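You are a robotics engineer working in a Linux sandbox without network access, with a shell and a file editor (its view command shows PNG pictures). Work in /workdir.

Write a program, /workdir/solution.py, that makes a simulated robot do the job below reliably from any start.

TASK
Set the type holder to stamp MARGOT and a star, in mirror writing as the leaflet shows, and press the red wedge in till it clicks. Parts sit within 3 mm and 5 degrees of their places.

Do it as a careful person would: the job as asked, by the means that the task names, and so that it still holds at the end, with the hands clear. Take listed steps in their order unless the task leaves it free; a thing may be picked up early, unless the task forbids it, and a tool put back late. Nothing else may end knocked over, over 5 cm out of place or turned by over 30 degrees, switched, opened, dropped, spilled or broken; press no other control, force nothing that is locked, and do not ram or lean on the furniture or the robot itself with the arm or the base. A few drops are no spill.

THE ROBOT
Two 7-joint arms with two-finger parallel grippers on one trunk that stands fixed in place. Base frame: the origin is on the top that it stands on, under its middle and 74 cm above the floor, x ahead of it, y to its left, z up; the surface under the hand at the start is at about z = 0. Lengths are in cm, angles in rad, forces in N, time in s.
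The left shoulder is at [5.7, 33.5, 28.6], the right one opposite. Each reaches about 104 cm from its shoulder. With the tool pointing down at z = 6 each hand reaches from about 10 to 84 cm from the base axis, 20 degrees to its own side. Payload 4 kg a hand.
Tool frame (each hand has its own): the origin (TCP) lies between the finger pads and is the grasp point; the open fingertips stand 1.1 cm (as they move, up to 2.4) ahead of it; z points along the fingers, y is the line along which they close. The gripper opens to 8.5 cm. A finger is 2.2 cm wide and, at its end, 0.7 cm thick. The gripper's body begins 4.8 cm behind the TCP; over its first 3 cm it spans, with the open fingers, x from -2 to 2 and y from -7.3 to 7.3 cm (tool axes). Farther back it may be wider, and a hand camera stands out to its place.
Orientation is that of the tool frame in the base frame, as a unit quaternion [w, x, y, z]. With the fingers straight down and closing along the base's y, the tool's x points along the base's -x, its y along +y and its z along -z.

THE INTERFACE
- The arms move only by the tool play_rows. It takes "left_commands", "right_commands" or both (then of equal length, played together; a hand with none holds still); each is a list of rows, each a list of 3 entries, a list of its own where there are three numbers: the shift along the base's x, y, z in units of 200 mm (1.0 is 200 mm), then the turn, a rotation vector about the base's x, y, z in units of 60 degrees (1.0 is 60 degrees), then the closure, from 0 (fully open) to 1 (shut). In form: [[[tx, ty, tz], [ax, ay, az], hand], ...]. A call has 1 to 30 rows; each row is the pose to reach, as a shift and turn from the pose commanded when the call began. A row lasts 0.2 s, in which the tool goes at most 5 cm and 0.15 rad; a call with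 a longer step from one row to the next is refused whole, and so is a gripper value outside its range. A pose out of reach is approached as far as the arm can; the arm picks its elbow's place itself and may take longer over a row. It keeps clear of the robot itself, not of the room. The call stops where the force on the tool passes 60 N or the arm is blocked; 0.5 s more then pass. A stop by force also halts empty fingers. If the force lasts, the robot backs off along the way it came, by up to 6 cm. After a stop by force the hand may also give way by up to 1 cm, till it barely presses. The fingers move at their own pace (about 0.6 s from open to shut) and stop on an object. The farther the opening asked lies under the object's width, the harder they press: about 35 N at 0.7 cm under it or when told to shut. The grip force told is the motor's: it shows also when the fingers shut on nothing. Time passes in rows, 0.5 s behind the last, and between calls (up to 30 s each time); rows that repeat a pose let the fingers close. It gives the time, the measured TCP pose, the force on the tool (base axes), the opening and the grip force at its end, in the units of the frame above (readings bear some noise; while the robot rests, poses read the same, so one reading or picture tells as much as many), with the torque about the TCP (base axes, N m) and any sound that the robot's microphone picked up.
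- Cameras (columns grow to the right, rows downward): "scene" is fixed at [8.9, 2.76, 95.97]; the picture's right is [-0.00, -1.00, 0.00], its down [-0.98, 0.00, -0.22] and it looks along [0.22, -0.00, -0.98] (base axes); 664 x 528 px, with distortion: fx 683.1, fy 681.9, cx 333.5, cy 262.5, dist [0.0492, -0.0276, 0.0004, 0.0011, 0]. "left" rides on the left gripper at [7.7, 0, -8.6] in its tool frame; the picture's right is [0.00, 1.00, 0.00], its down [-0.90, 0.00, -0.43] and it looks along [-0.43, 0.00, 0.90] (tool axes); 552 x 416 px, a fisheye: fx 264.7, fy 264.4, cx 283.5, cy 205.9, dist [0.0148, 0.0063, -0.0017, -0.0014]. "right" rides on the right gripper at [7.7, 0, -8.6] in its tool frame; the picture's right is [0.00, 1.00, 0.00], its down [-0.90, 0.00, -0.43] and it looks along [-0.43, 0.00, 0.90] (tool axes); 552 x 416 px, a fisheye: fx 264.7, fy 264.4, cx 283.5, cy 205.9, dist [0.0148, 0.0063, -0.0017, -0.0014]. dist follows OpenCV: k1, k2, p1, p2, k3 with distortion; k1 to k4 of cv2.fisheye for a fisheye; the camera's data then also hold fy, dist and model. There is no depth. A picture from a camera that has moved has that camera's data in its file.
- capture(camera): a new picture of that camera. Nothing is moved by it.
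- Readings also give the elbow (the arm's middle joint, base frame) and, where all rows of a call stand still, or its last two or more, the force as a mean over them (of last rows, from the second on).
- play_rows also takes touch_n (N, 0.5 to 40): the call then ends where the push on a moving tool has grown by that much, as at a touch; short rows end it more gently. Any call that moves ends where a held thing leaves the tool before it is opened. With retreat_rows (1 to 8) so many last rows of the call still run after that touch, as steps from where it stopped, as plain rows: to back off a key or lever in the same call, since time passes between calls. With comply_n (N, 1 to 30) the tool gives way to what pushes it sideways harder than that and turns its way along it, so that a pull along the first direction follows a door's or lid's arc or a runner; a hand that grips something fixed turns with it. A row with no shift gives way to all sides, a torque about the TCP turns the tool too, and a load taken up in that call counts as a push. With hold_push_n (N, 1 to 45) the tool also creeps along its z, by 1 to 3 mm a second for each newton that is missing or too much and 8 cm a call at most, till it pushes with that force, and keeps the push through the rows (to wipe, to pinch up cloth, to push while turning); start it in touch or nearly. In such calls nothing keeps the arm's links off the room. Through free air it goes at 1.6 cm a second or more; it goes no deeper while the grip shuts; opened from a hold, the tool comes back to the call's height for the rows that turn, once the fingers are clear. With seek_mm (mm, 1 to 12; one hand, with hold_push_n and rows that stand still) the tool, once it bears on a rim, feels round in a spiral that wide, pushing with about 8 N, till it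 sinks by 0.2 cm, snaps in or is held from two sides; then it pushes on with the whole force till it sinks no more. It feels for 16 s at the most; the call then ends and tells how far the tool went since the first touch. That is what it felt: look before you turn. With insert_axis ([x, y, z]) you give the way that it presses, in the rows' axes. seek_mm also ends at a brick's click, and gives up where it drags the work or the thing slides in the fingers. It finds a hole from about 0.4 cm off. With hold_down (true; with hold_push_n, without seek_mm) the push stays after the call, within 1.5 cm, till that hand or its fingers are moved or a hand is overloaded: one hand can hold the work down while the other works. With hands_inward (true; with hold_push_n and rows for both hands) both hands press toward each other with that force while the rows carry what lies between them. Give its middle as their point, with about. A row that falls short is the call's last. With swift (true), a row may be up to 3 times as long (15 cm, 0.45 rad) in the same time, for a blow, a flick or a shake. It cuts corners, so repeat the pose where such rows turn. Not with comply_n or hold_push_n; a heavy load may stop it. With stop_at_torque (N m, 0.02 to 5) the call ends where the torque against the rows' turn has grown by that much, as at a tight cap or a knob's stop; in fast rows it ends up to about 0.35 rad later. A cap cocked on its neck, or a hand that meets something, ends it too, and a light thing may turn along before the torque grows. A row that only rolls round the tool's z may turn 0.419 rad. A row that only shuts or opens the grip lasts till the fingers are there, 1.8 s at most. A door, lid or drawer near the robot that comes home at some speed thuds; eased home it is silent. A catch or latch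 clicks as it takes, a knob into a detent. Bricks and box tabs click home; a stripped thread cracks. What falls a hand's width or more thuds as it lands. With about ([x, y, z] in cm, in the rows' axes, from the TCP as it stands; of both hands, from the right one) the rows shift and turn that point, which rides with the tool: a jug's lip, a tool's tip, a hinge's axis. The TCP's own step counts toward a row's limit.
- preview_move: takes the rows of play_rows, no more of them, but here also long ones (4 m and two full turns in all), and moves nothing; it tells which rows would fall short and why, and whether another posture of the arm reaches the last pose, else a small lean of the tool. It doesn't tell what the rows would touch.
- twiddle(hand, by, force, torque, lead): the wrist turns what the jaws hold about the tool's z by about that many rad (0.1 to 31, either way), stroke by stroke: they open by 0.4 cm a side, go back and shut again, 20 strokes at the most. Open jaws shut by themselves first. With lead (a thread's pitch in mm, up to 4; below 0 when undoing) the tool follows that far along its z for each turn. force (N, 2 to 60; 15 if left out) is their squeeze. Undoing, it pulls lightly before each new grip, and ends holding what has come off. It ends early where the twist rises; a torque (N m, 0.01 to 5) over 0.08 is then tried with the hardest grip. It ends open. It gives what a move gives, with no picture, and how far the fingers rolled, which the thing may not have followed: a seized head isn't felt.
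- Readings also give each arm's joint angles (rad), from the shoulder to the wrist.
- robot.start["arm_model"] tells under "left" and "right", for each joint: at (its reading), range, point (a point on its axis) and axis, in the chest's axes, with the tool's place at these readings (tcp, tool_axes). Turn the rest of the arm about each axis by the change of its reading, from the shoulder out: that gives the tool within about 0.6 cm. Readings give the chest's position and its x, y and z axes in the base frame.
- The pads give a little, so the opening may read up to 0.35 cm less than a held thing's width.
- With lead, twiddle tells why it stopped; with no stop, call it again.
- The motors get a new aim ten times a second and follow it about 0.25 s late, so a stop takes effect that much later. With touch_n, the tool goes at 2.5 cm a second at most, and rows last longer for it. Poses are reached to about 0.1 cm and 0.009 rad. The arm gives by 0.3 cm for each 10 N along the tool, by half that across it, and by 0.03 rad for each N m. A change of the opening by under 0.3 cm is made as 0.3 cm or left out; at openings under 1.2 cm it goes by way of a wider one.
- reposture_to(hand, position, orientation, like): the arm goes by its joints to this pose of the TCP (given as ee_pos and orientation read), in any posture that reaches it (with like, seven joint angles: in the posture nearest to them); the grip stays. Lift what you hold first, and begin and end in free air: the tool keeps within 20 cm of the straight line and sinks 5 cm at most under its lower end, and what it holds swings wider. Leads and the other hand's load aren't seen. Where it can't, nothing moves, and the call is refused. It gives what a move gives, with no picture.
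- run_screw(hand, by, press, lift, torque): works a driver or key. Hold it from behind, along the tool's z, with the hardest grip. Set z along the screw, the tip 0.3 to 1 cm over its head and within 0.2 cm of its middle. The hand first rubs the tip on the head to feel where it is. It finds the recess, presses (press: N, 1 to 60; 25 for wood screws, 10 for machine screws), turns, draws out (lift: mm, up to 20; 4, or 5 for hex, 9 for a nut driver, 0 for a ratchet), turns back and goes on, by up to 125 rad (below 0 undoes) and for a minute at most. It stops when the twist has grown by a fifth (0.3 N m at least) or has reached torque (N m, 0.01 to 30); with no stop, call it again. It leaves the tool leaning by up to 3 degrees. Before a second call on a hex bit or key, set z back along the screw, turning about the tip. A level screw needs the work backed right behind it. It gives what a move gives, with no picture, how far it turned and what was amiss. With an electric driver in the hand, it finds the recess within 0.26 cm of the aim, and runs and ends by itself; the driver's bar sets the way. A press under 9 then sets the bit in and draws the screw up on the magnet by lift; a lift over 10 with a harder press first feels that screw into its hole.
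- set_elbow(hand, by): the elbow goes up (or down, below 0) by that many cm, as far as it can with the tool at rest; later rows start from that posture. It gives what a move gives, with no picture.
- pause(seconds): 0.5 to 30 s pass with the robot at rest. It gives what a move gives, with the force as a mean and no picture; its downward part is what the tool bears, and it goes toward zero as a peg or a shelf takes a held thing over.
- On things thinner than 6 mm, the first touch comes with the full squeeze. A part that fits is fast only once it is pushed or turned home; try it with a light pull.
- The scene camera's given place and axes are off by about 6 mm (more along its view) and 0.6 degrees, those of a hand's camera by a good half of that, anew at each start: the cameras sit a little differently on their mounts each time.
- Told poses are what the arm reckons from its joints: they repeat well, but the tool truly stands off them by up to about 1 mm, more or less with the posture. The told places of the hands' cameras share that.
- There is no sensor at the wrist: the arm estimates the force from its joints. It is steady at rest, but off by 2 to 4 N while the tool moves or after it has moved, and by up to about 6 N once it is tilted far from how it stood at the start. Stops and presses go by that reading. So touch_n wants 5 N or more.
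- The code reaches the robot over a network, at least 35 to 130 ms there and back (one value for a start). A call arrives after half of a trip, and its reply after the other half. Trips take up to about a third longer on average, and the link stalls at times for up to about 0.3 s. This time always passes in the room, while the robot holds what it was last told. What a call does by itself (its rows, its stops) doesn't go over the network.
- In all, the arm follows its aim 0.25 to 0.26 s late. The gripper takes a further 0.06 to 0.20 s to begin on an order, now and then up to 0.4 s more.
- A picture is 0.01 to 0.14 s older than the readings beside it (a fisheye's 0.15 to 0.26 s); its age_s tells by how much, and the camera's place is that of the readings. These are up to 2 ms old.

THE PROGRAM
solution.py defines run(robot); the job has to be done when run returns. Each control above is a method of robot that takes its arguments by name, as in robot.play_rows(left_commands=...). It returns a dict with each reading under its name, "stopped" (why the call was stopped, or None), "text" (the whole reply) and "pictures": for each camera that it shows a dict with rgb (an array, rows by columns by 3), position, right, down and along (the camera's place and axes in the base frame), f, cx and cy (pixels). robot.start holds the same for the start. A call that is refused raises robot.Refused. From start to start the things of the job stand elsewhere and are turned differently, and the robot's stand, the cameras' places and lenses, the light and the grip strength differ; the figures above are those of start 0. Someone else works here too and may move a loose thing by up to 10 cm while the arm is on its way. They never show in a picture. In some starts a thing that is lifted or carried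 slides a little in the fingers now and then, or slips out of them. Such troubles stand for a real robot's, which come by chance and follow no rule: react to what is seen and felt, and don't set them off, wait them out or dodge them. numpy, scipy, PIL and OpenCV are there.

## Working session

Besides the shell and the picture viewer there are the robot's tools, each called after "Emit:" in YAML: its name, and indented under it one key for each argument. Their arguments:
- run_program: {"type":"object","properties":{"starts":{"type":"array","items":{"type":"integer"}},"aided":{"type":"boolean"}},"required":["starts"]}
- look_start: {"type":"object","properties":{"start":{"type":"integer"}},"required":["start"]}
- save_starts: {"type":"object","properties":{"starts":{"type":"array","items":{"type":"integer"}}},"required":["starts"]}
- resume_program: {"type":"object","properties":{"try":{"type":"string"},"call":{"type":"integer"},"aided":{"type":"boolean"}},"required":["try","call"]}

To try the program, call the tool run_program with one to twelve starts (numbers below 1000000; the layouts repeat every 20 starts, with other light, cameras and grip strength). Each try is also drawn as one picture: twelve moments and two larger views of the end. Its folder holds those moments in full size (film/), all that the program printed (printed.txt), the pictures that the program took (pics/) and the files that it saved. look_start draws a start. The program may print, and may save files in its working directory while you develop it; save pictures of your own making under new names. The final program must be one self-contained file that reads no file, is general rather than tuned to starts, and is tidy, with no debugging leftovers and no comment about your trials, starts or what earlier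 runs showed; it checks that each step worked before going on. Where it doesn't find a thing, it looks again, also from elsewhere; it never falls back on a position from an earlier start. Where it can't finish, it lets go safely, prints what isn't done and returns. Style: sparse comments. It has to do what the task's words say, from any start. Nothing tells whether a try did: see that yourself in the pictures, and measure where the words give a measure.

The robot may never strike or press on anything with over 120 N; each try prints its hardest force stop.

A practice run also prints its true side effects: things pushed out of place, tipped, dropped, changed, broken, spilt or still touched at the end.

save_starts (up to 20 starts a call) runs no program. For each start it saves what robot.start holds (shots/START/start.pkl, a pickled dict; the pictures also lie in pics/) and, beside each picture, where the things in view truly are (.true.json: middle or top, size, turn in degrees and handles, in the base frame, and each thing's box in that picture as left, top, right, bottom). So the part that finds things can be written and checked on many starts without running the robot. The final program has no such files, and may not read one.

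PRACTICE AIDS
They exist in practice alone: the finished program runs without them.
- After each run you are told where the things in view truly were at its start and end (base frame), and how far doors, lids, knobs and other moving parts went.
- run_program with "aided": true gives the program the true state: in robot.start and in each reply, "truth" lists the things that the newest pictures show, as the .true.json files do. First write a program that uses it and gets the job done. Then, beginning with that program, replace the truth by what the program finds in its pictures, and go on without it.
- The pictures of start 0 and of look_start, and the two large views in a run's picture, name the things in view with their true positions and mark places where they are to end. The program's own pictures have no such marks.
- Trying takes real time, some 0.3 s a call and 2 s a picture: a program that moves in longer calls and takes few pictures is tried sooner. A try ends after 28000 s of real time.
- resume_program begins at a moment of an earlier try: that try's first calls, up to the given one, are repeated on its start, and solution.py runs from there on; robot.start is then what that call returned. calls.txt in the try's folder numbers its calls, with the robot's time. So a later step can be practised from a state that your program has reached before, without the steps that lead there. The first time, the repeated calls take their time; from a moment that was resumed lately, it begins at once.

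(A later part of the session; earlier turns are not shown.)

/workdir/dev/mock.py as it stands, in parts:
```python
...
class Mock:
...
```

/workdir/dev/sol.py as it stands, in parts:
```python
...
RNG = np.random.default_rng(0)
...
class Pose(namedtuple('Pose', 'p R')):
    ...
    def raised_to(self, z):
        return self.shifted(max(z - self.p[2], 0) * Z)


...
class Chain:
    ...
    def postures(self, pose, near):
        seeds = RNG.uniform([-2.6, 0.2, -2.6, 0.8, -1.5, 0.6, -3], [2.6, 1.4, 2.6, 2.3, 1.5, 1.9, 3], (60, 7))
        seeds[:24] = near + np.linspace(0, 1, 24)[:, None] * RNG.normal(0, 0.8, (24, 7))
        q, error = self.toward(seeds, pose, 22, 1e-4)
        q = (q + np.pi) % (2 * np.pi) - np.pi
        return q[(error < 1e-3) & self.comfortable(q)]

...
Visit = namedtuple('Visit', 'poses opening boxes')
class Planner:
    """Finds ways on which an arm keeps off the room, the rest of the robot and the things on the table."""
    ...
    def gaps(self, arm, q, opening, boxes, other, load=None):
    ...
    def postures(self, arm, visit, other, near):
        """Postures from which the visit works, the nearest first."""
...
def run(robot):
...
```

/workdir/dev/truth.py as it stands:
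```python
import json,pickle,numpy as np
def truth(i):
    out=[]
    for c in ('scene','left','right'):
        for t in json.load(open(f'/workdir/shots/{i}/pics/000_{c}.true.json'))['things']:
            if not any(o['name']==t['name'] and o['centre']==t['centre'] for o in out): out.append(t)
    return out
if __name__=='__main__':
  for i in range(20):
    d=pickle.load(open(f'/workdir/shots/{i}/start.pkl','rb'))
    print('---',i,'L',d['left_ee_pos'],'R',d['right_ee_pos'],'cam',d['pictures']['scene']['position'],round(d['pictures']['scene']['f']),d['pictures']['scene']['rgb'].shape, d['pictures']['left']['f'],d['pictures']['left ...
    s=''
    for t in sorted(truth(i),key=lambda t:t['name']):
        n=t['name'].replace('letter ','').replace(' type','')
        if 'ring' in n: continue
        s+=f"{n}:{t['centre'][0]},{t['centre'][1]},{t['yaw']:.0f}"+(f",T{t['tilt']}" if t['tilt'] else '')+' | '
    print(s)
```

Emit:
run_program:
  starts: [0,2]
  aided: true

```text
start 0: the program ran to its end; ended at 1077 s after 727 calls; force stops 0; side effects: none; picture: runs/013_start0/film.png
truly, at the start (base frame, cm): type holder middle [35.6, 6.5, 1.0], turned -92.0 degrees; blank spacer middle [47.5, 7.2, 1.1], turned 35.0 degrees; star type middle [29.0, 6.4, 1.3], turned 105.0 degrees; letter t type middle [33.4, 32.3, 1.3], turned 26.0 degrees; letter o type middle [31.9, -11.0, 1.3], turned 98.0 degrees; letter g type middle [23.1, -1.0, 1.3], turned 24.0 degrees; letter r type middle [41.6, 15.0, 1.3], turned 49.0 degrees; letter a type middle [16.0, -0.5, 1.3], turned 78.0 degrees; letter m type middle [44.6, 2.0, 1.3], turned -56.0 degrees; blank spacer middle [41.0, 6.5, 1.1], turned -163.0 degrees; locking wedge middle [28.1,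 -26.5, 0.7], turned -51.0 degrees; letter l type middle [43.0, -15.5, 1.3], turned -90.0 degrees; name stamp leaflet middle [60.4, 0.5, 13.3], turned -90.0 degrees; letter k type middle [26.0, 26.5, 1.3], turned -90.0 degrees; brown leather ring middle [43.0, 47.9, 0.5], turned -90.0 degrees; cream leather ring middle [35.5, 47.9, 0.5], turned -90.0 degrees
truly, at the end (base frame, cm): type holder middle [35.7, 7.5, 1.0], turned -92.0 degrees; blank spacer middle [35.2, -5.7, 1.9], turned -92.0 degrees; star type middle [35.7, 8.6, 2.1], turned -92.0 degrees; letter t type middle [35.7, 6.7, 2.1], turned -92.0 degrees; letter o type middle [35.6, 5.0, 2.1], turned 88.0 degrees; letter g type middle [35.5, 3.1, 2.1], turned -92.0 degrees; letter r type middle [35.5, 1.4, 2.1], turned -92.0 degrees; letter a type middle [35.5, -0.3, 2.1], turned -92.0 degrees; letter m type middle [35.3, -2.6, 2.0], turned -91.0 degrees; blank spacer middle [35.8, 10.3, 1.9], turned 88.0 degrees; locking wedge middle [27.3, -25.8, 1.1], turned 46.0 degrees; letter k type middle [26.0, 26.5, 1.3], turned -90.0 degrees; brown leather ring middle [28.0, 47.9, 0.5], turned -90.0 degrees
hand 9 -> None  
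  998s [670-671] p107 inspect left wedge@[ 27.42 -25.84   1.1 ]/46 r4.84 -> .  truth wedge d[0.02 0.06 0.  ] yaw 46.0 tilt 0 
  998s [669-671] p107 study wedge@[ 27.42 -25.84   1.1 ]/46 r4.84 -> None  truth wedge d[0.02 0.06 0.  ] yaw 46.0 tilt 0 
  998s [671-671] p107 choose wedge@[ 27.42 -25.84   1.1 ]/46 r4.84 9 -> (left [ 27.42 -25.84   3.72] None)  
  1002s [672-673] p108 inspect left wedge@[ 27.4 -25.8   1.1]/46 r4.84 -> .  truth wedge d[-0.   0.1  0. ] yaw 46.0 tilt 0 
  1008s [673-677] p108 grab left wedge@[ 27.4 -25.8   1.1]/46 r4.84 [ 27.4  -25.8    3.72] -> None  
  1013s [679-679] p109 track_holder . -> True  holder err [-0.   -0.01] 0.2 
  1013s [679-679] p109 measure_held left . wedge [0.   0.   2.62] -> ([0.03 0.02 2.74] [0. 0. 0.])  
  1018s [679-682] p109 lower_into left [35.28 -5.67  4.64] 0.70 -> 2.11  
  1020s [685-685] p110 track_holder . -> True  holder err [-0.01 -0.02] 0.2 
  1020s [685-685] p110 measure_held left . wedge [0.   0.   2.62] -> ([0.04 0.01 2.73] [0. 0. 0.])  
  1025s [685-688] p110 lower_into left [35.27 -5.67  4.63] 0.70 -> 2.13  
  1027s [691-691] p111 track_holder . -> True  holder err [-0.02 -0.02] 0.2 
  1027s [691-691] p111 measure_held left . wedge [0.   0.   2.62] -> ([0.03 0.   2.76] [0. 0. 0.])  
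  1036s [691-698] p111 lower_into left [35.32 -5.66  4.66] 0.70 -> 2.08  
  1038s [701-701] p112 track_holder . -> True  holder err [ 0.01 -0.04] 0.2 
  1038s [701-701] p112 measure_held left . wedge [0.   0.   2.62] -> ([ 0.   -0.01  2.78] [0. 0. 0.])  
  1048s [701-708] p112 lower_into left [35.24 -5.65  4.68] 0.70 -> 2.07  
  1050s [711-711] p113 track_holder . -> True  holder err [-0.01 -0.04] 0.3 
  1050s [711-711] p113 measure_held left . wedge [0.   0.   2.62] -> ([ 0.05 -0.01  2.78] [0. 0. 0.])  
  1055s [711-714] p113 lower_into left [35.36 -5.69  4.68] 0.70 -> 2.06  
  1057s [717-717] p114 track_holder . -> True  holder err [ 0.02 -0.04] 0.3 
  1057s [717-717] p114 measure_held left . wedge [0.   0.   2.62] -> ([0.02 0.02 2.76] [0. 0. 0.])  
  1062s [717-720] p114 lower_into left [35.18 -5.68  4.66] 0.70 -> 2.08  
wedge: the wedge does not go into the holder
  1072s [721-726] p114 put_down left wedge@[ 27.4 -25.8   1.1]/46 r4.84 [ 27.4  -25.8    3.72] [ 27.4 -25.8   1.1] -> None  
  1072s [721-726] p114 free_hand 9 -> None  
Not done: wedge (the wedge could not be set: the wedge does not go into the holder).
  1077s [726-727] p114 park left -> None  
clock 1077 calls 727 pics 114 real 2206

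start 2: the program ran to its end; ended at 981 s after 678 calls; force stops 0; side effects: none; picture: runs/013_start2/film.png
truly, at the start (base frame, cm): type holder middle [35.0, 5.8, 1.0], turned -90.0 degrees; blank spacer middle [36.4, 31.5, 1.1], turned 104.0 degrees; star type middle [23.4, -17.9, 1.3], turned 55.0 degrees; letter t type middle [26.9, -9.2, 1.3], turned -95.0 degrees; letter o type middle [29.5, 5.8, 1.3], turned -34.0 degrees; letter g type middle [26.3, 14.7, 1.3], turned -52.0 degrees; letter r type middle [42.8, 2.9, 1.3], turned -147.0 degrees; letter a type middle [20.9, -3.1, 1.3], turned -142.0 degrees; letter m type middle [42.1, 15.9, 1.3], turned -151.0 degrees; blank spacer middle [25.2, -28.8, 1.1], turned 75.0 degrees; locking wedge middle [26.3, -2.6, 0.7], turned 86.0 degrees; letter l type middle [43.0, -15.5, 1.3], turned -90.0 degrees; name stamp leaflet middle [59.4, -1.4, 13.3], turned -89.0 degrees; letter k type middle [26.0, 26.5, 1.3], turned -90.0 degrees; brown leather ring middle [43.0, 47.9, 0.5], turned -90.0 degrees; cream leather ring middle [35.5, 47.9, 0.5], turned -90.0 degrees
truly, at the end (base frame, cm): type holder middle [35.1, 6.4, 1.0], turned -90.0 degrees; blank spacer middle [35.1, 9.2, 1.9], turned -90.0 degrees; star type middle [35.0, 7.5, 2.1], turned -90.0 degrees; letter t type middle [35.1, 5.7, 2.1], turned -90.0 degrees; letter o type middle [35.1, 3.9, 2.1], turned 90.0 degrees; letter g type middle [35.0, 2.0, 2.1], turned -90.0 degrees; letter r type middle [35.0, 0.4, 2.1], turned -90.0 degrees; letter a type middle [35.0, -1.4, 2.1], turned -90.0 degrees; letter m type middle [35.0, -3.5, 2.1], turned -90.0 degrees; blank spacer middle [35.2, -6.8, 1.9], turned -90.0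 degrees; locking wedge middle [26.1, -0.1, 1.1], turned -39.0 degrees; letter k type middle [26.0, 26.5, 1.3], turned -90.0 degrees
wedge@[30.15 -1.57  1.1 ]/141 r4.54 -> None  truth wedge d[-0.05  0.03  0.  ] yaw -39.0 tilt 0 
  885s [612-612] p94 choose wedge@[30.15 -1.57  1.1 ]/141 r4.54 9 -> (left [30.15 -1.57  3.72] None)  
  890s [613-614] p95 inspect left wedge@[30.18 -1.49  1.1 ]/141 r4.54 -> .  truth wedge d[-0.02  0.11  0.  ] yaw -39.0 tilt 0 
  895s [614-618] p95 grab left wedge@[30.18 -1.49  1.1 ]/141 r4.54 [30.18 -1.49  3.72] -> None  
  900s [620-620] p96 track_holder . -> True  holder err [-0.01 -0.11] 0.1 
  900s [620-620] p96 measure_held left . wedge [0.   0.   2.62] -> ([0.07 0.   2.72] [0. 0. 0.])  
  909s [620-627] p96 lower_into left [35.02 -6.71  4.62] 0.70 -> 2.11  
  911s [630-630] p97 track_holder . -> True  holder err [-0.01 -0.04] -0.3 
  911s [630-630] p97 measure_held left . wedge [0.   0.   2.62] -> ([0.1  0.   2.74] [0. 0. 0.])  
  921s [630-637] p97 lower_into left [34.97 -6.74  4.64] 0.70 -> 2.10  
  923s [640-640] p98 track_holder . -> True  holder err [ 0.01 -0.04] -0.4 
  923s [640-640] p98 measure_held left . wedge [0.   0.   2.62] -> ([ 0.06 -0.01  2.72] [0. 0. 0.])  
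  928s [640-643] p98 lower_into left [34.99 -6.72  4.62] 0.70 -> 2.10  
  930s [646-646] p99 track_holder . -> True  holder err [ 0.02 -0.05] -0.3 
  930s [646-646] p99 measure_held left . wedge [0.   0.   2.62] -> ([0.09 0.   2.68] [0. 0. 0.])  
  937s [646-651] p99 lower_into left [34.92 -6.76  4.58] 0.70 -> 2.13  
  939s [654-654] p100 track_holder . -> True  holder err [ 0.02 -0.02] -0.3 
  939s [654-654] p100 measure_held left . wedge [0.   0.   2.62] -> ([ 0.08 -0.01  2.72] [0. 0. 0.])  
  944s [654-657] p100 lower_into left [35.08 -6.75  4.62] 0.70 -> 2.11  
  946s [660-660] p101 track_holder . -> True  holder err [-0.01 -0.05] -0.4 
  946s [660-660] p101 measure_held left . wedge [0.   0.   2.62] -> ([ 0.11 -0.03  2.66] [0. 0. 0.])  
  956s [660-667] p101 lower_into left [34.91 -6.75  4.56] 0.70 -> 2.17  
wedge: the wedge does not go into the holder
  968s [668-674] p101 put_down left wedge@[26.   0.   1.1]/141 r4.54 [30.18 -1.49  3.72] [26.   0.   1.1] -> None  
  968s [668-674] p101 free_hand 9 -> None  
Not done: wedge (the wedge could not be set: the wedge does not go into the holder).
      [676] reposture_to left stop=None heard=None at [38.38, 20.94, 37.08] F [-0.3, 1.2, -0.3] open 3.4 
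      [677] reposture_to left stop=None heard=None at [26.99, 37.07, 44.03] F [0.4, 1.6, 0.7] open 3.4 
  981s [674-678] p101 park left -> None  
clock 981 calls 678 pics 101 real 2030
```

```bash
cd /workdir; head -110 runs/013_start0/printed.txt | cut -c1-230
```

```text
  0s [0-0] p0 get_bearings -> None  K star G M O R T spacer spacer L wedge missing {'A'} 
  5s [0-1] p0 park right -> None  
  8s [0-3] p1 look_from [ 11 -10] 34 -> .  
  8s [0-3] p1 search . -> None  K star G M O R T spacer spacer L wedge A missing set() 
  8s [3-3] p1 choose spacer@[41.44  6.38  1.1 ]/18 r9.93 0 -> (left [40.82  6.18  3.72] None)  
  12s [3-5] p2 look_from [32.18  2.27  0.  ] 27 -> .  
  19s [5-7] p3 look_from [32.18  2.27  0.  ] 24 . . -> .  
  19s [3-7] p3 calibrate left -> None  mount [ 0.09 -0.23 -0.43] [0.13 0.01 0.21] 
  19s [7-7] p3 choose spacer@[41.12  6.4   1.1 ]/17 r8.47 0 -> (left [40.5   6.21  3.72] None)  
  23s [8-9] p4 inspect left spacer@[40.88  6.49  1.1 ]/17 r8.06 -> .  truth spacer d[-0.12 -0.01  0.  ] yaw -163.0 tilt 0 
  29s [9-13] p4 grab left spacer@[40.88  6.49  1.1 ]/17 r8.06 [40.26  6.31  3.72] -> None  
  33s [15-15] p5 track_holder . -> True  holder err [-0.03  0.  ] 0.3 
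  33s [15-15] p5 measure_held left . spacer [-0.65  0.    2.62] -> ([0.63 0.07 2.56] [0. 0. 0.])  
  39s [15-18] p5 lower_into left [35.77  9.21  4.46] 0.70 -> 0.03  
  44s [21-22] p6 in_place left 0 -> True  holder err [ 0.01 -0.12] 0.2 spacer(0.65, -0.09, 1.9)-180/0 
  44s [22-22] p6 choose star@[28.85  6.47  1.25]/178 r0.99 1 -> (left [28.7   6.47  3.72] None)  
  48s [23-24] p7 inspect left star@[28.96  6.45  1.25]/104 r0.99 -> .  truth star d[-0.04  0.05 -0.05] yaw 105.0 tilt 0 
  48s [24-24] p7 choose star@[28.96  6.45  1.25]/104 r0.99 1 -> (left [28.93  6.6   3.72] None)  
  52s [25-26] p8 inspect left star@[28.97  6.42  1.25]/105 r0.98 -> .  truth star d[-0.03  0.02 -0.05] yaw 105.0 tilt 0 
  58s [26-30] p8 grab left star@[28.97  6.42  1.25]/105 r0.98 [28.93  6.57  3.72] -> None  
  63s [32-32] p9 track_holder . -> True  holder err [-0.07 -0.08] 0.1 
  63s [32-32] p9 measure_held left . star [0.15 0.   2.47] -> ([-0.33  0.04  2.47] [-0.82 -0.    0.  ])  
  70s [32-35] p9 lower_into left [35.67  6.59  4.52] 0.70 -> -0.03  
  74s [38-39] p10 in_place left 1 -> True  holder err [ 0.03 -0.11] 0.2 spacer(0.55, -0.1, 1.9)-180/0 star(2.25, -0.04, 2.1)0/0 
  74s [39-39] p10 choose T@[33.82 32.01  1.25]/27 r0.97 2 -> (left [34.31 32.26  3.72] None)  
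  80s [40-41] p11 inspect left T@[33.39 32.3   1.25]/25 r0.98 -> .  truth T d[-0.01  0.   -0.05] yaw 26.0 tilt 0 
  80s [41-41] p11 choose T@[33.39 32.3   1.25]/25 r0.98 2 -> (left [33.89 32.53  3.72] None)  
      [43] reposture_to left stop=None heard=None at [33.87, 32.56, 15.02] F [-0.4, 0.6, 1.4] open 3.41 
  86s [44-45] p12 inspect left T@[33.4  32.3   1.25]/25 r0.99 -> .  truth T d[ 0.    0.   -0.05] yaw 26.0 tilt 0 
  92s [45-49] p12 grab left T@[33.4  32.3   1.25]/25 r0.99 [33.9  32.54  3.72] -> None  
  96s [51-51] p13 track_holder . -> True  holder err [-0.07 -0.08] 0.1 
  96s [51-51] p13 measure_held left . T [ 0.55 -0.    2.47] -> ([-0.67  0.06  2.47] [-0.86 -0.    0.  ])  
  102s [51-54] p13 lower_into left [35.62  4.45  4.52] 0.70 -> -0.02  
  106s [57-58] p14 in_place left 2 -> True  holder err [-0.07 -0.1 ] 0.2 star(2.25, -0.04, 2.1)0/0 T(4.15, -0.07, 2.1)1/0 
  106s [58-58] p14 choose O@[ 31.67 -10.92   1.25]/-82 r1.00 3 -> (left [ 31.7  -11.17   3.72] None)  
  109s [59-60] p15 inspect left O@[ 31.8  -10.96   1.25]/-81 r0.99 -> .  truth O d[-0.1   0.04 -0.05] yaw 98.0 tilt 0 
  114s [60-64] p15 grab left O@[ 31.8  -10.96   1.25]/-81 r0.99 [ 31.84 -11.2    3.72] -> None  
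  116s [66-66] p16 track_holder . -> True  holder err [-0.07 -0.07] 0.1 
  116s [66-66] p16 measure_held left . O [0.25 0.   2.47] -> ([-0.21  0.03  2.47] [-0.82 -0.    0.  ])  
  122s [66-69] p16 lower_into left [35.57  3.21  4.52] 0.70 -> 0.00  
  126s [72-73] p17 in_place left 3 -> True  holder err [-0.05 -0.09] 0.1 T(4.15, -0.07, 2.1)0/0 O(5.85, -0.01, 2.1)-180/0 
  126s [73-73] p17 choose G@[23.1  -0.97  1.25]/24 r0.99 4 -> (left [23.42 -0.83  3.72] None)  
  130s [74-75] p18 inspect left G@[23.05 -0.95  1.25]/25 r0.98 -> .  truth G d[-0.05  0.05 -0.05] yaw 24.0 tilt 0 
  135s [75-79] p18 grab left G@[23.05 -0.95  1.25]/25 r0.98 [23.37 -0.8   3.72] -> None  
  139s [81-81] p19 track_holder . -> True  holder err [-0.02 -0.06] 0.1 
  139s [81-81] p19 measure_held left . G [0.35 0.   2.47] -> ([ 0.47 -0.    2.47] [-0.76 -0.    0.  ])  
  145s [81-84] p19 lower_into left [35.47  1.    4.52] 0.70 -> -0.02  
  149s [87-88] p20 in_place left 4 -> True  holder err [-0.05 -0.07] 0.1 O(5.85, -0.01, 2.1)-180/0 G(7.75, -0.05, 2.1)0/0 
  149s [88-88] p20 choose R@[41.55 15.03  1.25]/49 r0.98 5 -> (left [41.85 15.38  3.72] None)  
  154s [89-90] p21 inspect left R@[41.57 15.05  1.25]/49 r0.99 -> .  truth R d[-0.03  0.05 -0.05] yaw 49.0 tilt 0 
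  160s [90-94] p21 grab left R@[41.57 15.05  1.25]/49 r0.99 [41.87 15.39  3.72] -> None  
  165s [96-96] p22 track_holder . -> True  holder err [-0.04 -0.06] 0.2 
  165s [96-96] p22 measure_held left . R [0.45 0.   2.47] -> ([ 0.62 -0.    2.47] [-0.75 -0.    0.  ])  
  174s [96-101] p22 lower_into left [35.42 -0.83  4.52] 0.70 -> 0.09  
  178s [104-105] p23 in_place left 5 -> True  holder err [-0.03 -0.05] 0.1 G(7.75, -0.05, 2.1)0/0 R(9.46, -0.09, 2.1)0/0 
  178s [105-105] p23 choose A@[16.02 -0.47  1.25]/78 r0.98 6 -> (left [16.09 -0.18  3.72] None)  
  180s [106-107] p24 inspect left A@[16.05 -0.48  1.25]/77 r0.98 -> .  truth A d[ 0.05  0.02 -0.05] yaw 78.0 tilt 0 
  186s [107-111] p24 grab left A@[16.05 -0.48  1.25]/77 r0.98 [16.12 -0.19  3.72] -> None  
  192s [113-113] p25 track_holder . -> True  holder err [-0.05 -0.1 ] 0.1 
  192s [113-113] p25 measure_held left . A [0.3  0.   2.47] -> ([-0.53  0.08  2.47] [-0.84 -0.    0.  ])  
  203s [113-120] p25 lower_into left [35.39 -2.47  4.52] 0.70 -> -0.02  
  208s [123-124] p26 in_place left 6 -> True  holder err [-0.03 -0.08] 0.2 R(9.46, -0.09, 2.1)0/0 A(11.16, -0.03, 2.1)0/0 
  208s [124-124] p26 choose M@[44.5   2.04  1.25]/-56 r0.99 7 -> (left [44.56  1.96  3.72] None)  
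  210s [125-126] p27 inspect left M@[44.52  2.04  1.25]/-56 r0.99 -> .  truth M d[-0.08  0.04 -0.05] yaw -56.0 tilt 0 
  216s [126-130] p27 grab left M@[44.52  2.04  1.25]/-56 r0.99 [44.58  1.96  3.72] -> None  
  218s [132-132] p28 track_holder . -> True  holder err [-0.06 -0.09] 0.2 
  218s [132-132] p28 measure_held left . M [0.1  0.   2.47] -> ([-0.11  0.05  2.47] [-0.8 -0.   0. ])  
  224s [132-135] p28 lower_into left [35.34 -4.14  4.52] 0.70 -> -0.06  
  229s [138-139] p29 in_place left 7 -> True  holder err [-0.02 -0.07] 0.2 A(11.16, -0.03, 2.1)0/0 M(13.26, -0.05, 2.1)0/0 
  229s [139-139] p29 choose spacer@[47.41  7.2   1.1 ]/36 r9.59 8 -> (left [46.88  6.82  3.72] None)  
  232s [140-141] p30 inspect left spacer@[47.48  7.22  1.1 ]/35 r9.59 -> .  truth spacer d[-0.02  0.02  0.  ] yaw 35.0 tilt 0 
  238s [141-145] p30 grab left spacer@[47.48  7.22  1.1 ]/35 r9.59 [46.95  6.85  3.72] -> None  
  242s [147-147] p31 track_holder . -> True  holder err [-0.01 -0.02] 0.2 
  242s [147-147] p31 measure_held left . spacer [-0.65  0.    2.62] -> ([-0.28  0.04  2.2 ] [0. 0. 0.])  
  247s [147-150] p31 lower_into left [35.27 -5.55  4.1 ] 0.70 -> 1.31  
  249s [153-153] p32 track_holder . -> True  holder err [ 0.   -0.05] 0.1 
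  249s [153-153] p32 measure_held left . spacer [-0.65  0.    2.62] -> ([0.15 0.   1.76] [0. 0. 0.])  
  257s [153-158] p32 lower_into left [35.25 -5.99  3.66] 0.70 -> 1.77  
  259s [161-161] p33 track_holder . -> True  holder err [-0.02 -0.04] 0.2 
  259s [161-161] p33 measure_held left . spacer [-0.65  0.    2.62] -> ([-0.41  0.    2.28] [0. 0. 0.])  
  266s [161-164] p33 lower_into left [35.32 -5.41  4.18] 0.70 -> 0.38  
  270s [167-168] p34 in_place left 8 -> True  holder err [1.08 0.  ] 0.2 M(13.46, -0.05, 2.0)0/90 spacer(16.26, 0.05, 1.9)0/0 
  280s [170-171] p35 inspect left wedge@[ 27.98 -26.39   0.7 ]/127 lying r4.46 -> .  truth wedge d[-0.12  0.11  0.  ] yaw -51.0 tilt 90 
  280s [168-171] p35 study wedge@[ 28.01 -26.45   0.7 ]/-51 lying r4.46 -> None  truth wedge d[-0.09  0.05  0.  ] yaw -51.0 tilt 90 
  280s [171-171] p35 choose wedge@[ 28.01 -26.45   0.7 ]/-51 lying r4.46 9 -> (left [ 26.99 -25.18   2.84] [ 28.01 -26.45   1.1 ])  
  290s [173-174] p36 inspect left wedge@[ 28.03 -26.42   0.7 ]/-51 lying r4.46 -> .  truth wedge d[-0.07  0.08  0.  ] yaw -51.0 tilt 90 
  295s [174-178] p36 grab left wedge@[ 28.03 -26.42   0.7 ]/-51 lying r4.46 [ 27.01 -25.15   2.84] -> None  
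  306s [178-183] p36 put_down left wedge@[ 28.01 -26.45   1.1 ]/-139 r4.46 [ 27.01 -25.15   2.84] [ 28.01 -26.45   1.1 ] -> None  
  310s [184-185] p37 inspect left wedge@[ 28.19 -26.27   1.1 ]/41 r4.47 -> .  truth wedge d[0.09 0.03 0.  ] yaw 41.0 tilt 0 
  310s [183-185] p37 study wedge@[ 28.19 -26.27   1.1 ]/41 r4.47 -> None  truth wedge d[0.09 0.03 0.  ] yaw 41.0 tilt 0 
  310s [185-185] p37 choose wedge@[ 28.19 -26.27   1.1 ]/41 r4.47 9 -> (left [ 28.19 -26.27   3.72] None)  
  314s [186-187] p38 inspect left wedge@[ 28.13 -26.22   1.1 ]/41 r4.47 -> .  truth wedge d[0.03 0.08 0.  ] yaw 41.0 tilt 0 
  320s [187-191] p38 grab left wedge@[ 28.13 -26.22   1.1 ]/41 r4.47 [ 28.13 -26.22   3.72] -> None  
      [194] reposture_to left stop=None heard=None at [35.24, -6.47, 18.41] F [-1.0, 0.8, -0.5] open 2.81 
  328s [193-196] p40 look_from [35.5   1.27  0.  ] 27 -> .  
  332s [196-198] p41 look_from [11 26] 34 -> .  
  338s [198-200] p42 look_from [ 42 -28] 34 -> .  
  344s [200-201] p42 park left -> None  
      [202] reposture_to right stop=None heard=None at [18.67, -27.95, 25.38] F [0.7, -0.9, 0.0] open 3.35 
  348s [200-204] p43 look_from [ 11 -28] 34 -> .  
  353s [204-206] p44 look_from [42 26] 34 -> .  
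  353s [193-206] p44 search . -> None  K L missing {'wedge'} cpu 5.8
  353s [193-206] p44 track_holder . -> False  holder err [-0.13  0.05] 0.5 cpu 6.3
  358s [206-207] p44 park right -> None  
  364s [209-209] p45 track_holder . -> True  holder err [ 0.01 -0.02] 0.1 
  364s [209-209] p45 measure_held left . wedge [0.   0.   2.62] -> ([0.07 0.01 2.81] [0. 0. 0.])  
  371s [209-214] p45 lower_into left [35.23 -5.62  4.71] 0.70 -> 2.07  
  373s [217-217] p46 track_holder . -> True  holder err [ 0.04 -0.03] 0.1 
  373s [217-217] p46 measure_held left . wedge [0.   0.   2.62] -> ([0.06 0.   2.78] [0. 0. 0.])  
  380s [217-222] p46 lower_into left [35.23 -5.64  4.68] 0.70 -> 2.07  
```

```bash
cd /workdir; head -90 runs/013_start2/printed.txt | cut -c1-230
```

```text
  0s [0-0] p0 get_bearings -> None  G O R M spacer wedge star L T spacer missing {'A'} 
  5s [0-1] p0 park right -> None  
      [2] reposture_to left stop=None heard=None at [18.69, 10.01, 25.42] F [-0.8, 0.0, -1.1] open 8.51 
  10s [0-4] p1 look_from [11 10] 34 -> .  
  10s [0-4] p1 search . -> None  G O R M spacer wedge star L T spacer A K missing set() 
  10s [4-4] p1 choose spacer@[36.   32.11  1.1 ]/105 r10.08 0 -> (left [36.16 31.49  3.72] None)  
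  14s [4-6] p2 look_from [25.2   6.38  0.  ] 27 -> .  
      [7] reposture_to left stop=None heard=None at [17.51, 6.41, 15.42] F [0.6, 0.2, 0.5] open 3.36 
  28s [6-9] p3 look_from [25.2   6.38  0.  ] 24 . . -> .  
  28s [4-9] p3 calibrate left -> None  mount [-0.26  0.03 -0.06] [-0.38 -0.37  0.03] 
  28s [9-9] p3 choose spacer@[36.   32.11  1.1 ]/105 r10.08 0 -> (left [36.16 31.49  3.72] None)  
  33s [10-11] p4 inspect left spacer@[36.41 31.5   1.1 ]/104 r8.59 -> .  truth spacer d[0.01 0.   0.  ] yaw 104.0 tilt 0 
  38s [11-15] p4 grab left spacer@[36.41 31.5   1.1 ]/104 r8.59 [36.57 30.87  3.72] -> None  
  44s [17-17] p5 track_holder . -> True  holder err [-0.08 -0.07] 0.0 
  44s [17-17] p5 measure_held left . spacer [-0.65  0.    2.62] -> ([0.54 0.05 2.56] [0. 0. 0.])  
  55s [17-24] p5 lower_into left [34.98  8.47  4.46] 0.70 -> 0.00  
  60s [27-28] p6 in_place left 0 -> True  holder err [-0.06 -0.05] 0.0 spacer(0.65, 0.0, 1.9)0/0 
  60s [28-28] p6 choose star@[ 23.22 -17.95   1.25]/-17 r0.96 1 -> (left [ 23.36 -17.99   3.72] None)  
  63s [29-30] p7 inspect left star@[ 23.37 -17.77   1.25]/55 r0.98 -> .  truth star d[-0.03  0.13 -0.05] yaw 55.0 tilt 0 
  63s [30-30] p7 choose star@[ 23.37 -17.77   1.25]/55 r0.98 1 -> (left [ 23.46 -17.65   3.72] None)  
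  66s [31-32] p8 inspect left star@[ 23.39 -17.81   1.25]/54 r0.98 -> .  truth star d[-0.01  0.09 -0.05] yaw 55.0 tilt 0 
  72s [32-36] p8 grab left star@[ 23.39 -17.81   1.25]/54 r0.98 [ 23.48 -17.69   3.72] -> None  
  76s [38-38] p9 track_holder . -> True  holder err [-0.11 -0.07] 0.0 
  76s [38-38] p9 measure_held left . star [0.15 0.   2.47] -> ([-0.21  0.04  2.47] [-0.79  0.    0.  ])  
  84s [38-43] p9 lower_into left [34.97  6.05  4.52] 0.70 -> 0.05  
  89s [46-47] p10 in_place left 1 -> True  holder err [-0.01 -0.06] 0.1 spacer(0.65, 0.0, 1.9)0/0 star(2.35, 0.0, 2.1)0/0 
  89s [47-47] p10 choose T@[26.86 -9.14  1.25]/-94 r0.98 2 -> (left [26.81 -9.69  3.72] None)  
  91s [48-49] p11 inspect left T@[26.83 -9.1   1.25]/-95 r0.98 -> .  truth T d[-0.07  0.1  -0.05] yaw -95.0 tilt 0 
  96s [49-53] p11 grab left T@[26.83 -9.1   1.25]/-95 r0.98 [26.79 -9.65  3.72] -> None  
  98s [55-55] p12 track_holder . -> True  holder err [-0.08 -0.07] 0.0 
  98s [55-55] p12 measure_held left . T [ 0.55 -0.    2.47] -> ([-0.6   0.04  2.47] [-0.83  0.    0.  ])  
  107s [55-60] p12 lower_into left [34.97  3.83  4.52] 0.70 -> -0.01  
  111s [63-64] p13 in_place left 2 -> True  holder err [-0.08 -0.07] 0.0 star(2.35, 0.0, 2.1)0/0 T(4.15, 0.0, 2.1)0/0 
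  111s [64-64] p13 choose O@[29.59  5.77  1.25]/149 r0.99 3 -> (left [29.81  5.64  3.72] None)  
  114s [65-66] p14 inspect left O@[29.47  5.86  1.25]/-34 r0.99 -> .  truth O d[-0.03  0.06 -0.05] yaw -34.0 tilt 0 
  120s [66-70] p14 grab left O@[29.47  5.86  1.25]/146 r0.99 [29.68  5.72  3.72] -> None  
  124s [72-72] p15 track_holder . -> True  holder err [-0.06 -0.01] 0.0 
  124s [72-72] p15 measure_held left . O [-0.25 -0.    2.47] -> ([-0.09  0.01  2.47] [-0.79  0.    0.  ])  
  130s [72-75] p15 lower_into left [34.98  2.8   4.52] 0.70 -> -0.02  
  134s [78-79] p16 in_place left 3 -> True  holder err [-0.09 -0.03] 0.2 T(4.15, 0.0, 2.1)0/0 O(6.05, 0.0, 2.1)-180/0 
  134s [79-79] p16 choose G@[26.36 14.69  1.25]/-51 r0.99 4 -> (left [26.58 14.41  3.72] None)  
  139s [80-81] p17 inspect left G@[26.27 14.75  1.25]/-51 r0.98 -> .  truth G d[-0.03  0.05 -0.05] yaw -52.0 tilt 0 
  145s [81-85] p17 grab left G@[26.27 14.75  1.25]/-51 r0.98 [26.49 14.48  3.72] -> None  
  147s [87-87] p18 track_holder . -> True  holder err [-0.12 -0.07] 0.2 
  147s [87-87] p18 measure_held left . G [0.35 0.   2.47] -> ([-0.11  0.02  2.47] [-0.78  0.    0.  ])  
  152s [87-90] p18 lower_into left [34.98  0.86  4.52] 0.70 -> 0.26  
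  156s [93-94] p19 in_place left 4 -> True  holder err [-0.12 -0.07] 0.2 O(5.85, 0.0, 2.1)-180/0 G(7.75, 0.0, 2.1)0/0 
  156s [94-94] p19 choose R@[42.47  2.9   1.25]/-147 r0.89 5 -> (left [42.1   2.65  3.72] None)  
  160s [95-96] p20 inspect left R@[42.71  2.97  1.25]/-147 r0.99 -> .  truth R d[-0.09  0.07 -0.05] yaw -147.0 tilt 0 
  165s [96-100] p20 grab left R@[42.71  2.97  1.25]/-147 r0.99 [42.34  2.73  3.72] -> None  
  168s [102-102] p21 track_holder . -> True  holder err [-0.06 -0.06] 0.1 
  168s [102-102] p21 measure_held left . R [0.45 0.   2.47] -> ([-0.49  0.07  2.47] [-0.82  0.    0.  ])  
  176s [102-107] p21 lower_into left [35.03 -1.28  4.52] 0.70 -> 0.04  
  180s [110-111] p22 in_place left 5 -> True  holder err [-0.1  -0.05] 0.2 G(7.75, 0.0, 2.1)0/0 R(9.45, 0.0, 2.1)0/0 
  180s [111-111] p22 choose A@[20.86 -3.09  1.25]/-142 r0.95 6 -> (left [20.62 -3.28  3.72] None)  
  183s [112-113] p23 inspect left A@[20.85 -2.99  1.25]/-142 r0.99 -> .  truth A d[-0.05  0.11 -0.05] yaw -142.0 tilt 0 
  188s [113-117] p23 grab left A@[20.85 -2.99  1.25]/-142 r0.99 [20.62 -3.17  3.72] -> None  
  191s [119-119] p24 track_holder . -> True  holder err [-0.13 -0.05] 0.2 
  191s [119-119] p24 measure_held left . A [ 0.3  -0.    2.47] -> ([-0.38  0.03  2.47] [-0.8  0.   0. ])  
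  202s [119-126] p24 lower_into left [35.02 -2.86  4.52] 0.70 -> 0.05  
  206s [129-130] p25 in_place left 6 -> True  holder err [-0.08 -0.09] 0.1 R(9.45, 0.0, 2.1)0/0 A(11.15, 0.0, 2.1)0/0 
  206s [130-130] p25 choose M@[42.05 15.99  1.25]/-151 r0.98 7 -> (left [41.96 15.95  3.72] None)  
  210s [131-132] p26 inspect left M@[42.11 15.99  1.25]/-151 r0.98 -> .  truth M d[ 0.01  0.09 -0.05] yaw -151.0 tilt 0 
  215s [132-136] p26 grab left M@[42.11 15.99  1.25]/-151 r0.98 [42.02 15.94  3.72] -> None  
  218s [138-138] p27 track_holder . -> True  holder err [-0.14 -0.05] 0.2 
  218s [138-138] p27 measure_held left . M [0.1  0.   2.47] -> ([0.13 0.04 2.47] [-0.77  0.    0.  ])  
  224s [138-141] p27 lower_into left [34.96 -4.7   4.52] 0.70 -> -0.03  
  228s [144-145] p28 in_place left 7 -> True  holder err [-0.11 -0.02] 0.2 A(11.15, 0.0, 2.1)0/0 M(13.25, 0.0, 2.1)0/0 
  228s [145-145] p28 choose spacer@[ 25.09 -28.69   1.1 ]/74 r7.41 8 -> (left [ 25.27 -28.11   3.13] [ 26.  -24.    1.1])  
  236s [146-147] p29 inspect left spacer@[ 25.18 -28.59   1.1 ]/74 r7.59 -> .  truth spacer d[-0.02  0.21  0.  ] yaw 75.0 tilt 0 
  241s [147-151] p29 grab left spacer@[ 25.18 -28.59   1.1 ]/74 r7.59 [ 25.35 -28.01   3.13] -> None  
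  248s [151-156] p29 put_down left spacer@[ 26.  -24.    1.1]/74 r7.59 [ 25.35 -28.01   3.13] [ 26.  -24.    1.1] -> None  
  248s [156-156] p29 choose spacer@[ 26.  -24.    1.1]/74 r7.59 8 -> (left [ 25.82 -24.62   3.72] None)  
  250s [157-158] p30 inspect left spacer@[ 25.84 -23.96   1.1 ]/73 r7.12 -> .  truth spacer d[-0.06  0.14  0.  ] yaw 74.0 tilt 0 
  255s [158-162] p30 grab left spacer@[ 25.84 -23.96   1.1 ]/73 r7.12 [ 25.66 -24.58   3.72] -> None  
  261s [164-164] p31 track_holder . -> True  holder err [-0.06 -0.03] 0.2 
  261s [164-164] p31 measure_held left . spacer [-0.65 -0.    2.62] -> ([-0.65  0.01  2.74] [0. 0. 0.])  
  266s [164-167] p31 lower_into left [35.01 -5.74  4.64] 0.70 -> 0.75  
  271s [170-171] p32 in_place left 8 -> True  holder err [ 0.54 -0.03] 0.2 M(13.45, -0.1, 2.1)0/0 spacer(15.65, -0.1, 1.9)-2/0 
  274s [172-173] p33 inspect left wedge@[26.29 -2.52  0.7 ]/86 lying r4.23 -> .  truth wedge d[-0.01  0.08  0.  ] yaw 86.0 tilt 90 
  274s [171-173] p33 study wedge@[26.29 -2.52  0.7 ]/86 lying r4.23 -> None  truth wedge d[-0.01  0.08  0.  ] yaw 86.0 tilt 90 
  274s [173-173] p33 choose wedge@[26.29 -2.52  0.7 ]/86 lying r4.23 9 -> (left [26.18 -4.15  2.84] [23.  -3.   1.1])  
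  280s [174-175] p34 inspect left wedge@[26.23 -2.51  0.7 ]/86 lying r4.23 -> .  truth wedge d[-0.07  0.09  0.  ] yaw 86.0 tilt 90 
  285s [175-179] p34 grab left wedge@[26.23 -2.51  0.7 ]/86 lying r4.23 [26.12 -4.13  2.84] -> None  
  295s [179-184] p34 put_down left wedge@[23.  -3.   1.1]/40 r4.23 [26.12 -4.13  2.84] [23.  -3.   1.1] -> None  
  299s [185-186] p35 inspect left wedge@[23.01 -2.98  1.1 ]/40 r4.48 -> .  truth wedge d[0.01 0.02 0.  ] yaw 40.0 tilt 0 
  299s [184-186] p35 study wedge@[23.01 -2.98  1.1 ]/40 r4.48 -> None  truth wedge d[0.01 0.02 0.  ] yaw 40.0 tilt 0 
  299s [186-186] p35 choose wedge@[23.01 -2.98  1.1 ]/40 r4.48 9 -> (left [23.01 -2.98  3.72] None)  
  304s [187-188] p36 inspect left wedge@[22.94 -2.88  1.1 ]/41 r4.48 -> .  truth wedge d[-0.06  0.12  0.  ] yaw 40.0 tilt 0 
  309s [188-192] p36 grab left wedge@[22.94 -2.88  1.1 ]/41 r4.48 [22.94 -2.88  3.72] -> None  
```

```bash
cd /workdir/dev; cat > lg.py <<'E'
import pickle,cv2,numpy as np,sys,glob
def load(run):
    return pickle.load(open(glob.glob(f'/workdir/runs/{run}*/log.pkl')[0],'rb'))
def pics(log):
    out=[None]
    for n,(name,k,r) in enumerate(log):
        if name=='capture':
            a=k['camera']; p=dict(r['pictures'][a]); p['rgb']=cv2.imdecode(p['rgb'],1); p['reply']=r; p['side']=a; p['n']=n; out.append(p)
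    return out
def sheet(ims,cols=3,name='a.png',scale=1):
    ims=[cv2.resize(i,None,fx=scale,fy=scale,interpolation=cv2.INTER_CUBIC) for i in ims]
    h=max(i.shape[0] for i in ims); w=max(i.shape[1] for i in ims)
    ims=[np.pad(i,((0,h-i.shape[0]),(0,w-i.shape[1]),(0,0))) for i in ims]
    while len(ims)%cols: ims.append(np.zeros_like(ims[0]))
    cv2.imwrite('/workdir/dev/'+name,np.vstack([np.hstack(ims[i:i+cols]) for i in range(0,len(ims),cols)])[:,:,::-1])
def mid(p,w=90,top=40,bot=130):
    x,y=int(p['cx']),int(p['cy']); return p['rgb'][max(y-top,0):y+bot,x-w:x+w]
if __name__=='__main__':
    P=pics(load(sys.argv[1])); z=sys.argv[2]=='z'
    ks=list(map(int,sys.argv[2+z:]))
    sheet([mid(P[k]) if z else P[k]['rgb'] for k in ks],3,scale=3 if z else 1)
E
python3 - <<'E'
from lg import *
A=pics(load('013_start0')); B=pics(load('013_start2'))
sheet([mid(p,80,50,110) for p in (A[5],A[29],A[31],A[32],A[33],A[34],B[31],B[32])],4,scale=3)
E
```

```text
(no output)
```

View /workdir/dev/a.png

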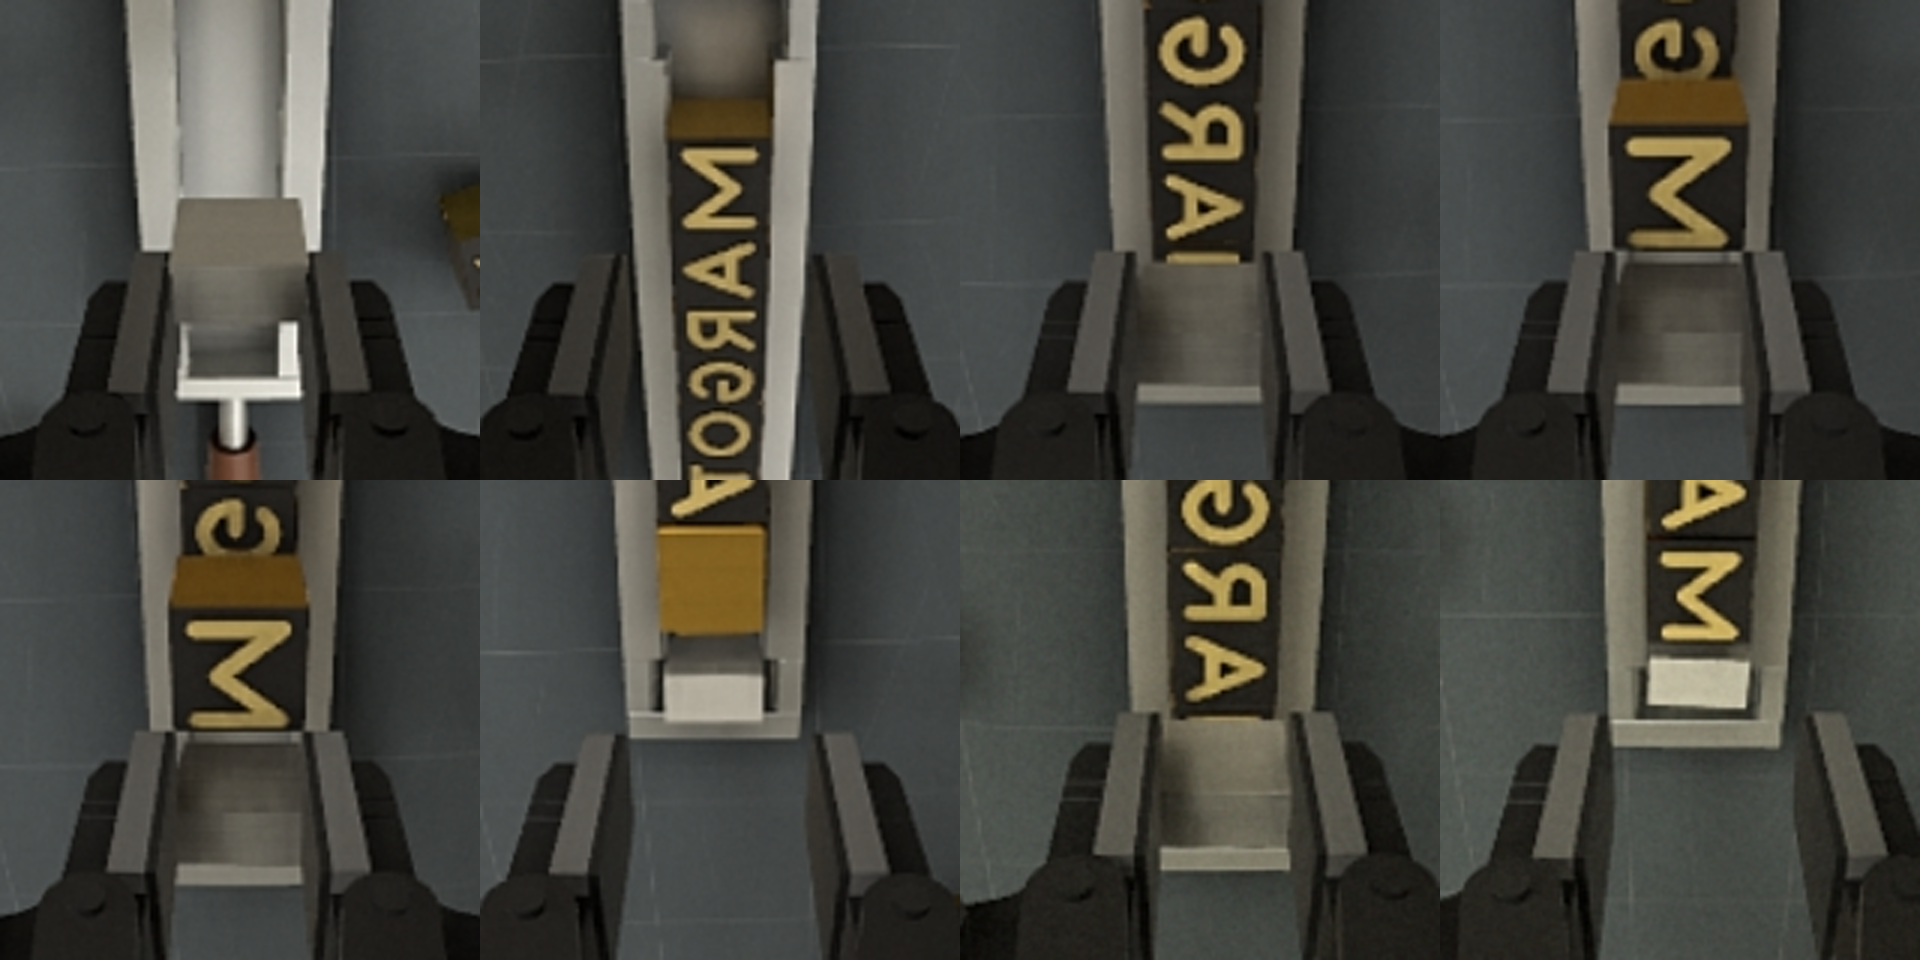

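```bash
cd /workdir/dev; cat > dbg1.py <<'E'
from mock import *
np.set_printoptions(precision=2,suppress=True,linewidth=200)
f=Planner.route
class Stop(BaseException): pass
def g(self,arm,visit,boxes,other):
    try: return f(self,arm,visit,boxes,other)
    except Trouble:
        goal=visit.poses[0]
        print('NO WAY',arm.side,'from',arm.aim.p,arm.q,'to',goal.p,'z',goal.R[:,2],'x',goal.R[:,0],'load',arm.load)
        scene=(max(visit.opening,arm.opening),boxes,other,arm.load)
        Q=self.postures(arm,visit,other,arm.q); print(len(Q),'postures'); 
        G=self.gaps(arm,Q,*scene); print(Q[:4],G.min(1)[:8],G.argmin(1)[:8]); G=self.gaps(arm,arm.q[None],*scene); print('start gap',G.min(),G.argmin())
        for h in (15,26,36): print(h,len(self.postures(arm,Visit([goal.raised_to(h)]+visit.poses,*visit[1:]),other,arm.q)))
        raise Stop
Planner.route=g
for i in map(int,sys.argv[1:]):
    sol.RNG.bit_generator.state=np.random.default_rng(0).bit_generator.state
    m=Mock(i); print('==',i)
    try: run(m)
    except Stop: pass
E
python3 dbg1.py 1 4 15 > /tmp/a.txt & python3 dbg1.py 5 6 8 19; wait; cat /tmp/a.txt
```

```text
== 5
NO WAY left from [27. 37. 44.] [-1.76  0.49 -2.3   1.61  0.37  1.85  2.65] to [32.7  4.6 18.4] z [ 0.  0. -1.] x [-1.  0.  0.] load None
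38 postures
[[-1.92 -0.39 -2.52  1.87 -0.27  0.97  2.67]
 [-1.88 -0.41 -2.46  1.87 -0.31  0.98  2.7 ]
 [-1.87 -0.41 -2.44  1.86 -0.31  0.98  2.7 ]
 [-1.82 -0.43 -2.37  1.86 -0.35  0.99  2.74]] [4.77 4.39 4.32 3.89 5.31 5.48 3.08 3.03] [1 1 1 1 1 1 1 1]
start gap 6.660575682304012 3
15 42
26 45
36 39
== 6
spacer: a row fell short
NO WAY left from [ 21.83 -17.11   8.34] [ 1.1   0.75 -0.01  1.56 -0.34  0.86  1.8 ] to [ 20.58 -17.72   9.22] z [ 0.  0. -1.] x [-0.9  -0.44  0.  ] load None
12 postures
[[ 1.21  0.74 -0.13  1.51  0.11  0.9   1.31]
 [ 1.21  0.74 -0.14  1.51  0.12  0.9   1.31]
 [ 1.13  0.76 -0.27  1.5   0.23  0.91  1.22]
 [ 1.13  0.76 -0.27  1.5   0.23  0.91  1.22]] [0.01 0.01 0.   0.   0.   0.   0.   0.  ] [7 7 7 7 7 7 7 7]
start gap 3.435866288060936 3
15 0
26 0
36 0
== 8
NO WAY left from [24.42 -6.09  9.5 ] [ 1.38  0.58  0.36  1.87 -0.29  0.75 -2.15] to [  5.52 -20.91   9.36] z [ 0.41 -0.25 -0.88] x [ 0.75 -0.46  0.48] load None
17 postures
[[ 2.27  0.8   0.68  1.74  0.01  0.56 -1.26]
 [ 2.48  0.99  1.12  1.74 -0.65  0.68 -0.69]
 [ 1.37  0.88 -0.79  1.7   1.29  1.15 -2.21]
 [ 1.28  0.98 -1.    1.69  1.41  1.31 -2.25]] [0.32 0.32 0.32 0.32 0.32 0.32 0.32 0.32] [20 20 20 20 20 20 20 20]
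start gap 2.5122840161652835 3
15 25
26 0
36 0
== 19
NO WAY left from [35.3  -4.33  8.1 ] [ 1.14  0.68  0.36  1.73 -0.32  0.79 -1.28] to [16.45 -9.61  8.9 ] z [ 0.  0. -1.] x [1.   0.02 0.  ] load [-0.65  0.    2.62]
12 postures
[[ 1.1   0.62 -0.33  1.83  0.28  0.74 -1.6 ]
 [ 1.08  0.63 -0.37  1.83  0.32  0.74 -1.64]
 [ 1.04  0.64 -0.42  1.83  0.36  0.75 -1.68]
 [ 0.99  0.65 -0.51  1.83  0.44  0.77 -1.74]] [1.39 1.39 1.39 1.39 1.39 1.39 1.38 1.38] [7 7 7 7 7 7 7 7]
start gap 2.3454355759924255 45
15 0
26 0
36 0
== 1
NO WAY left from [27. 37. 44.] [-1.47  0.64 -2.34  1.61  0.48  1.97  0.93] to [ 20.96 -18.35   7.61] z [-0.26  0.43 -0.87] x [ 0.45 -0.74 -0.5 ] load None
27 postures
[[-1.84 -1.19 -2.78  0.72 -0.36  1.79 -0.03]
 [-1.87 -1.18 -2.88  0.72 -0.29  1.78 -0.06]
 [ 0.97  1.36 -1.1   0.7   0.79  1.88 -0.59]
 [ 0.98  1.34 -1.03  0.7   0.73  1.87 -0.57]] [0.31 0.31 0.31 0.31 0.31 0.31 0.31 0.31] [7 7 7 7 7 7 7 7]
start gap 9.776988198101543 20
15 0
26 0
36 0
== 4
NO WAY right from [21.52 -4.91  9.5 ] [-1.99 -0.4  -2.94  2.21 -0.15  0.55  0.86] to [  1.2  -19.6    5.85] z [ 0.38 -0.29 -0.88] x [ 0.69 -0.54  0.48] load None
20 postures
[[-0.15 -1.64 -1.24  2.38 -0.9   1.67 -1.16]
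 [-0.11 -1.26 -1.59  2.38 -0.85  1.25 -1.48]
 [-0.12 -1.21 -1.63  2.38 -0.83  1.2  -1.53]
 [-0.12 -1.2  -1.64  2.38 -0.83  1.19 -1.53]] [2.21 2.21 2.21 2.21 2.21 2.21 2.21 2.21] [7 7 7 7 7 7 7 7]
start gap 5.335014008605302 3
15 18
26 0
36 0
== 15
NO WAY right from [ 40.91 -20.77  29.97] [-0.3   0.25 -0.8   1.68  0.19  1.29  2.61] to [ 27. -37.  44.] z [ 0.  0. -1.] x [-1. -0.  0.] load None
23 postures
[[-2.02 -0.62 -0.73  1.61 -0.44  1.99 -1.93]
 [-2.01 -0.62 -0.73  1.61 -0.43  1.98 -1.95]
 [-1.73 -0.48 -0.76  1.61 -0.34  1.87 -2.22]
 [-1.14 -0.3  -0.59  1.61 -0.17  1.77 -2.6 ]] [-0.36 -0.36 -0.36 -0.36 -0.36 -0.36 -0.36 -0.36] [35 35 35 35 35 35 35 35]
start gap 0.3349489703212454 3
15 27
26 21
36 26
```

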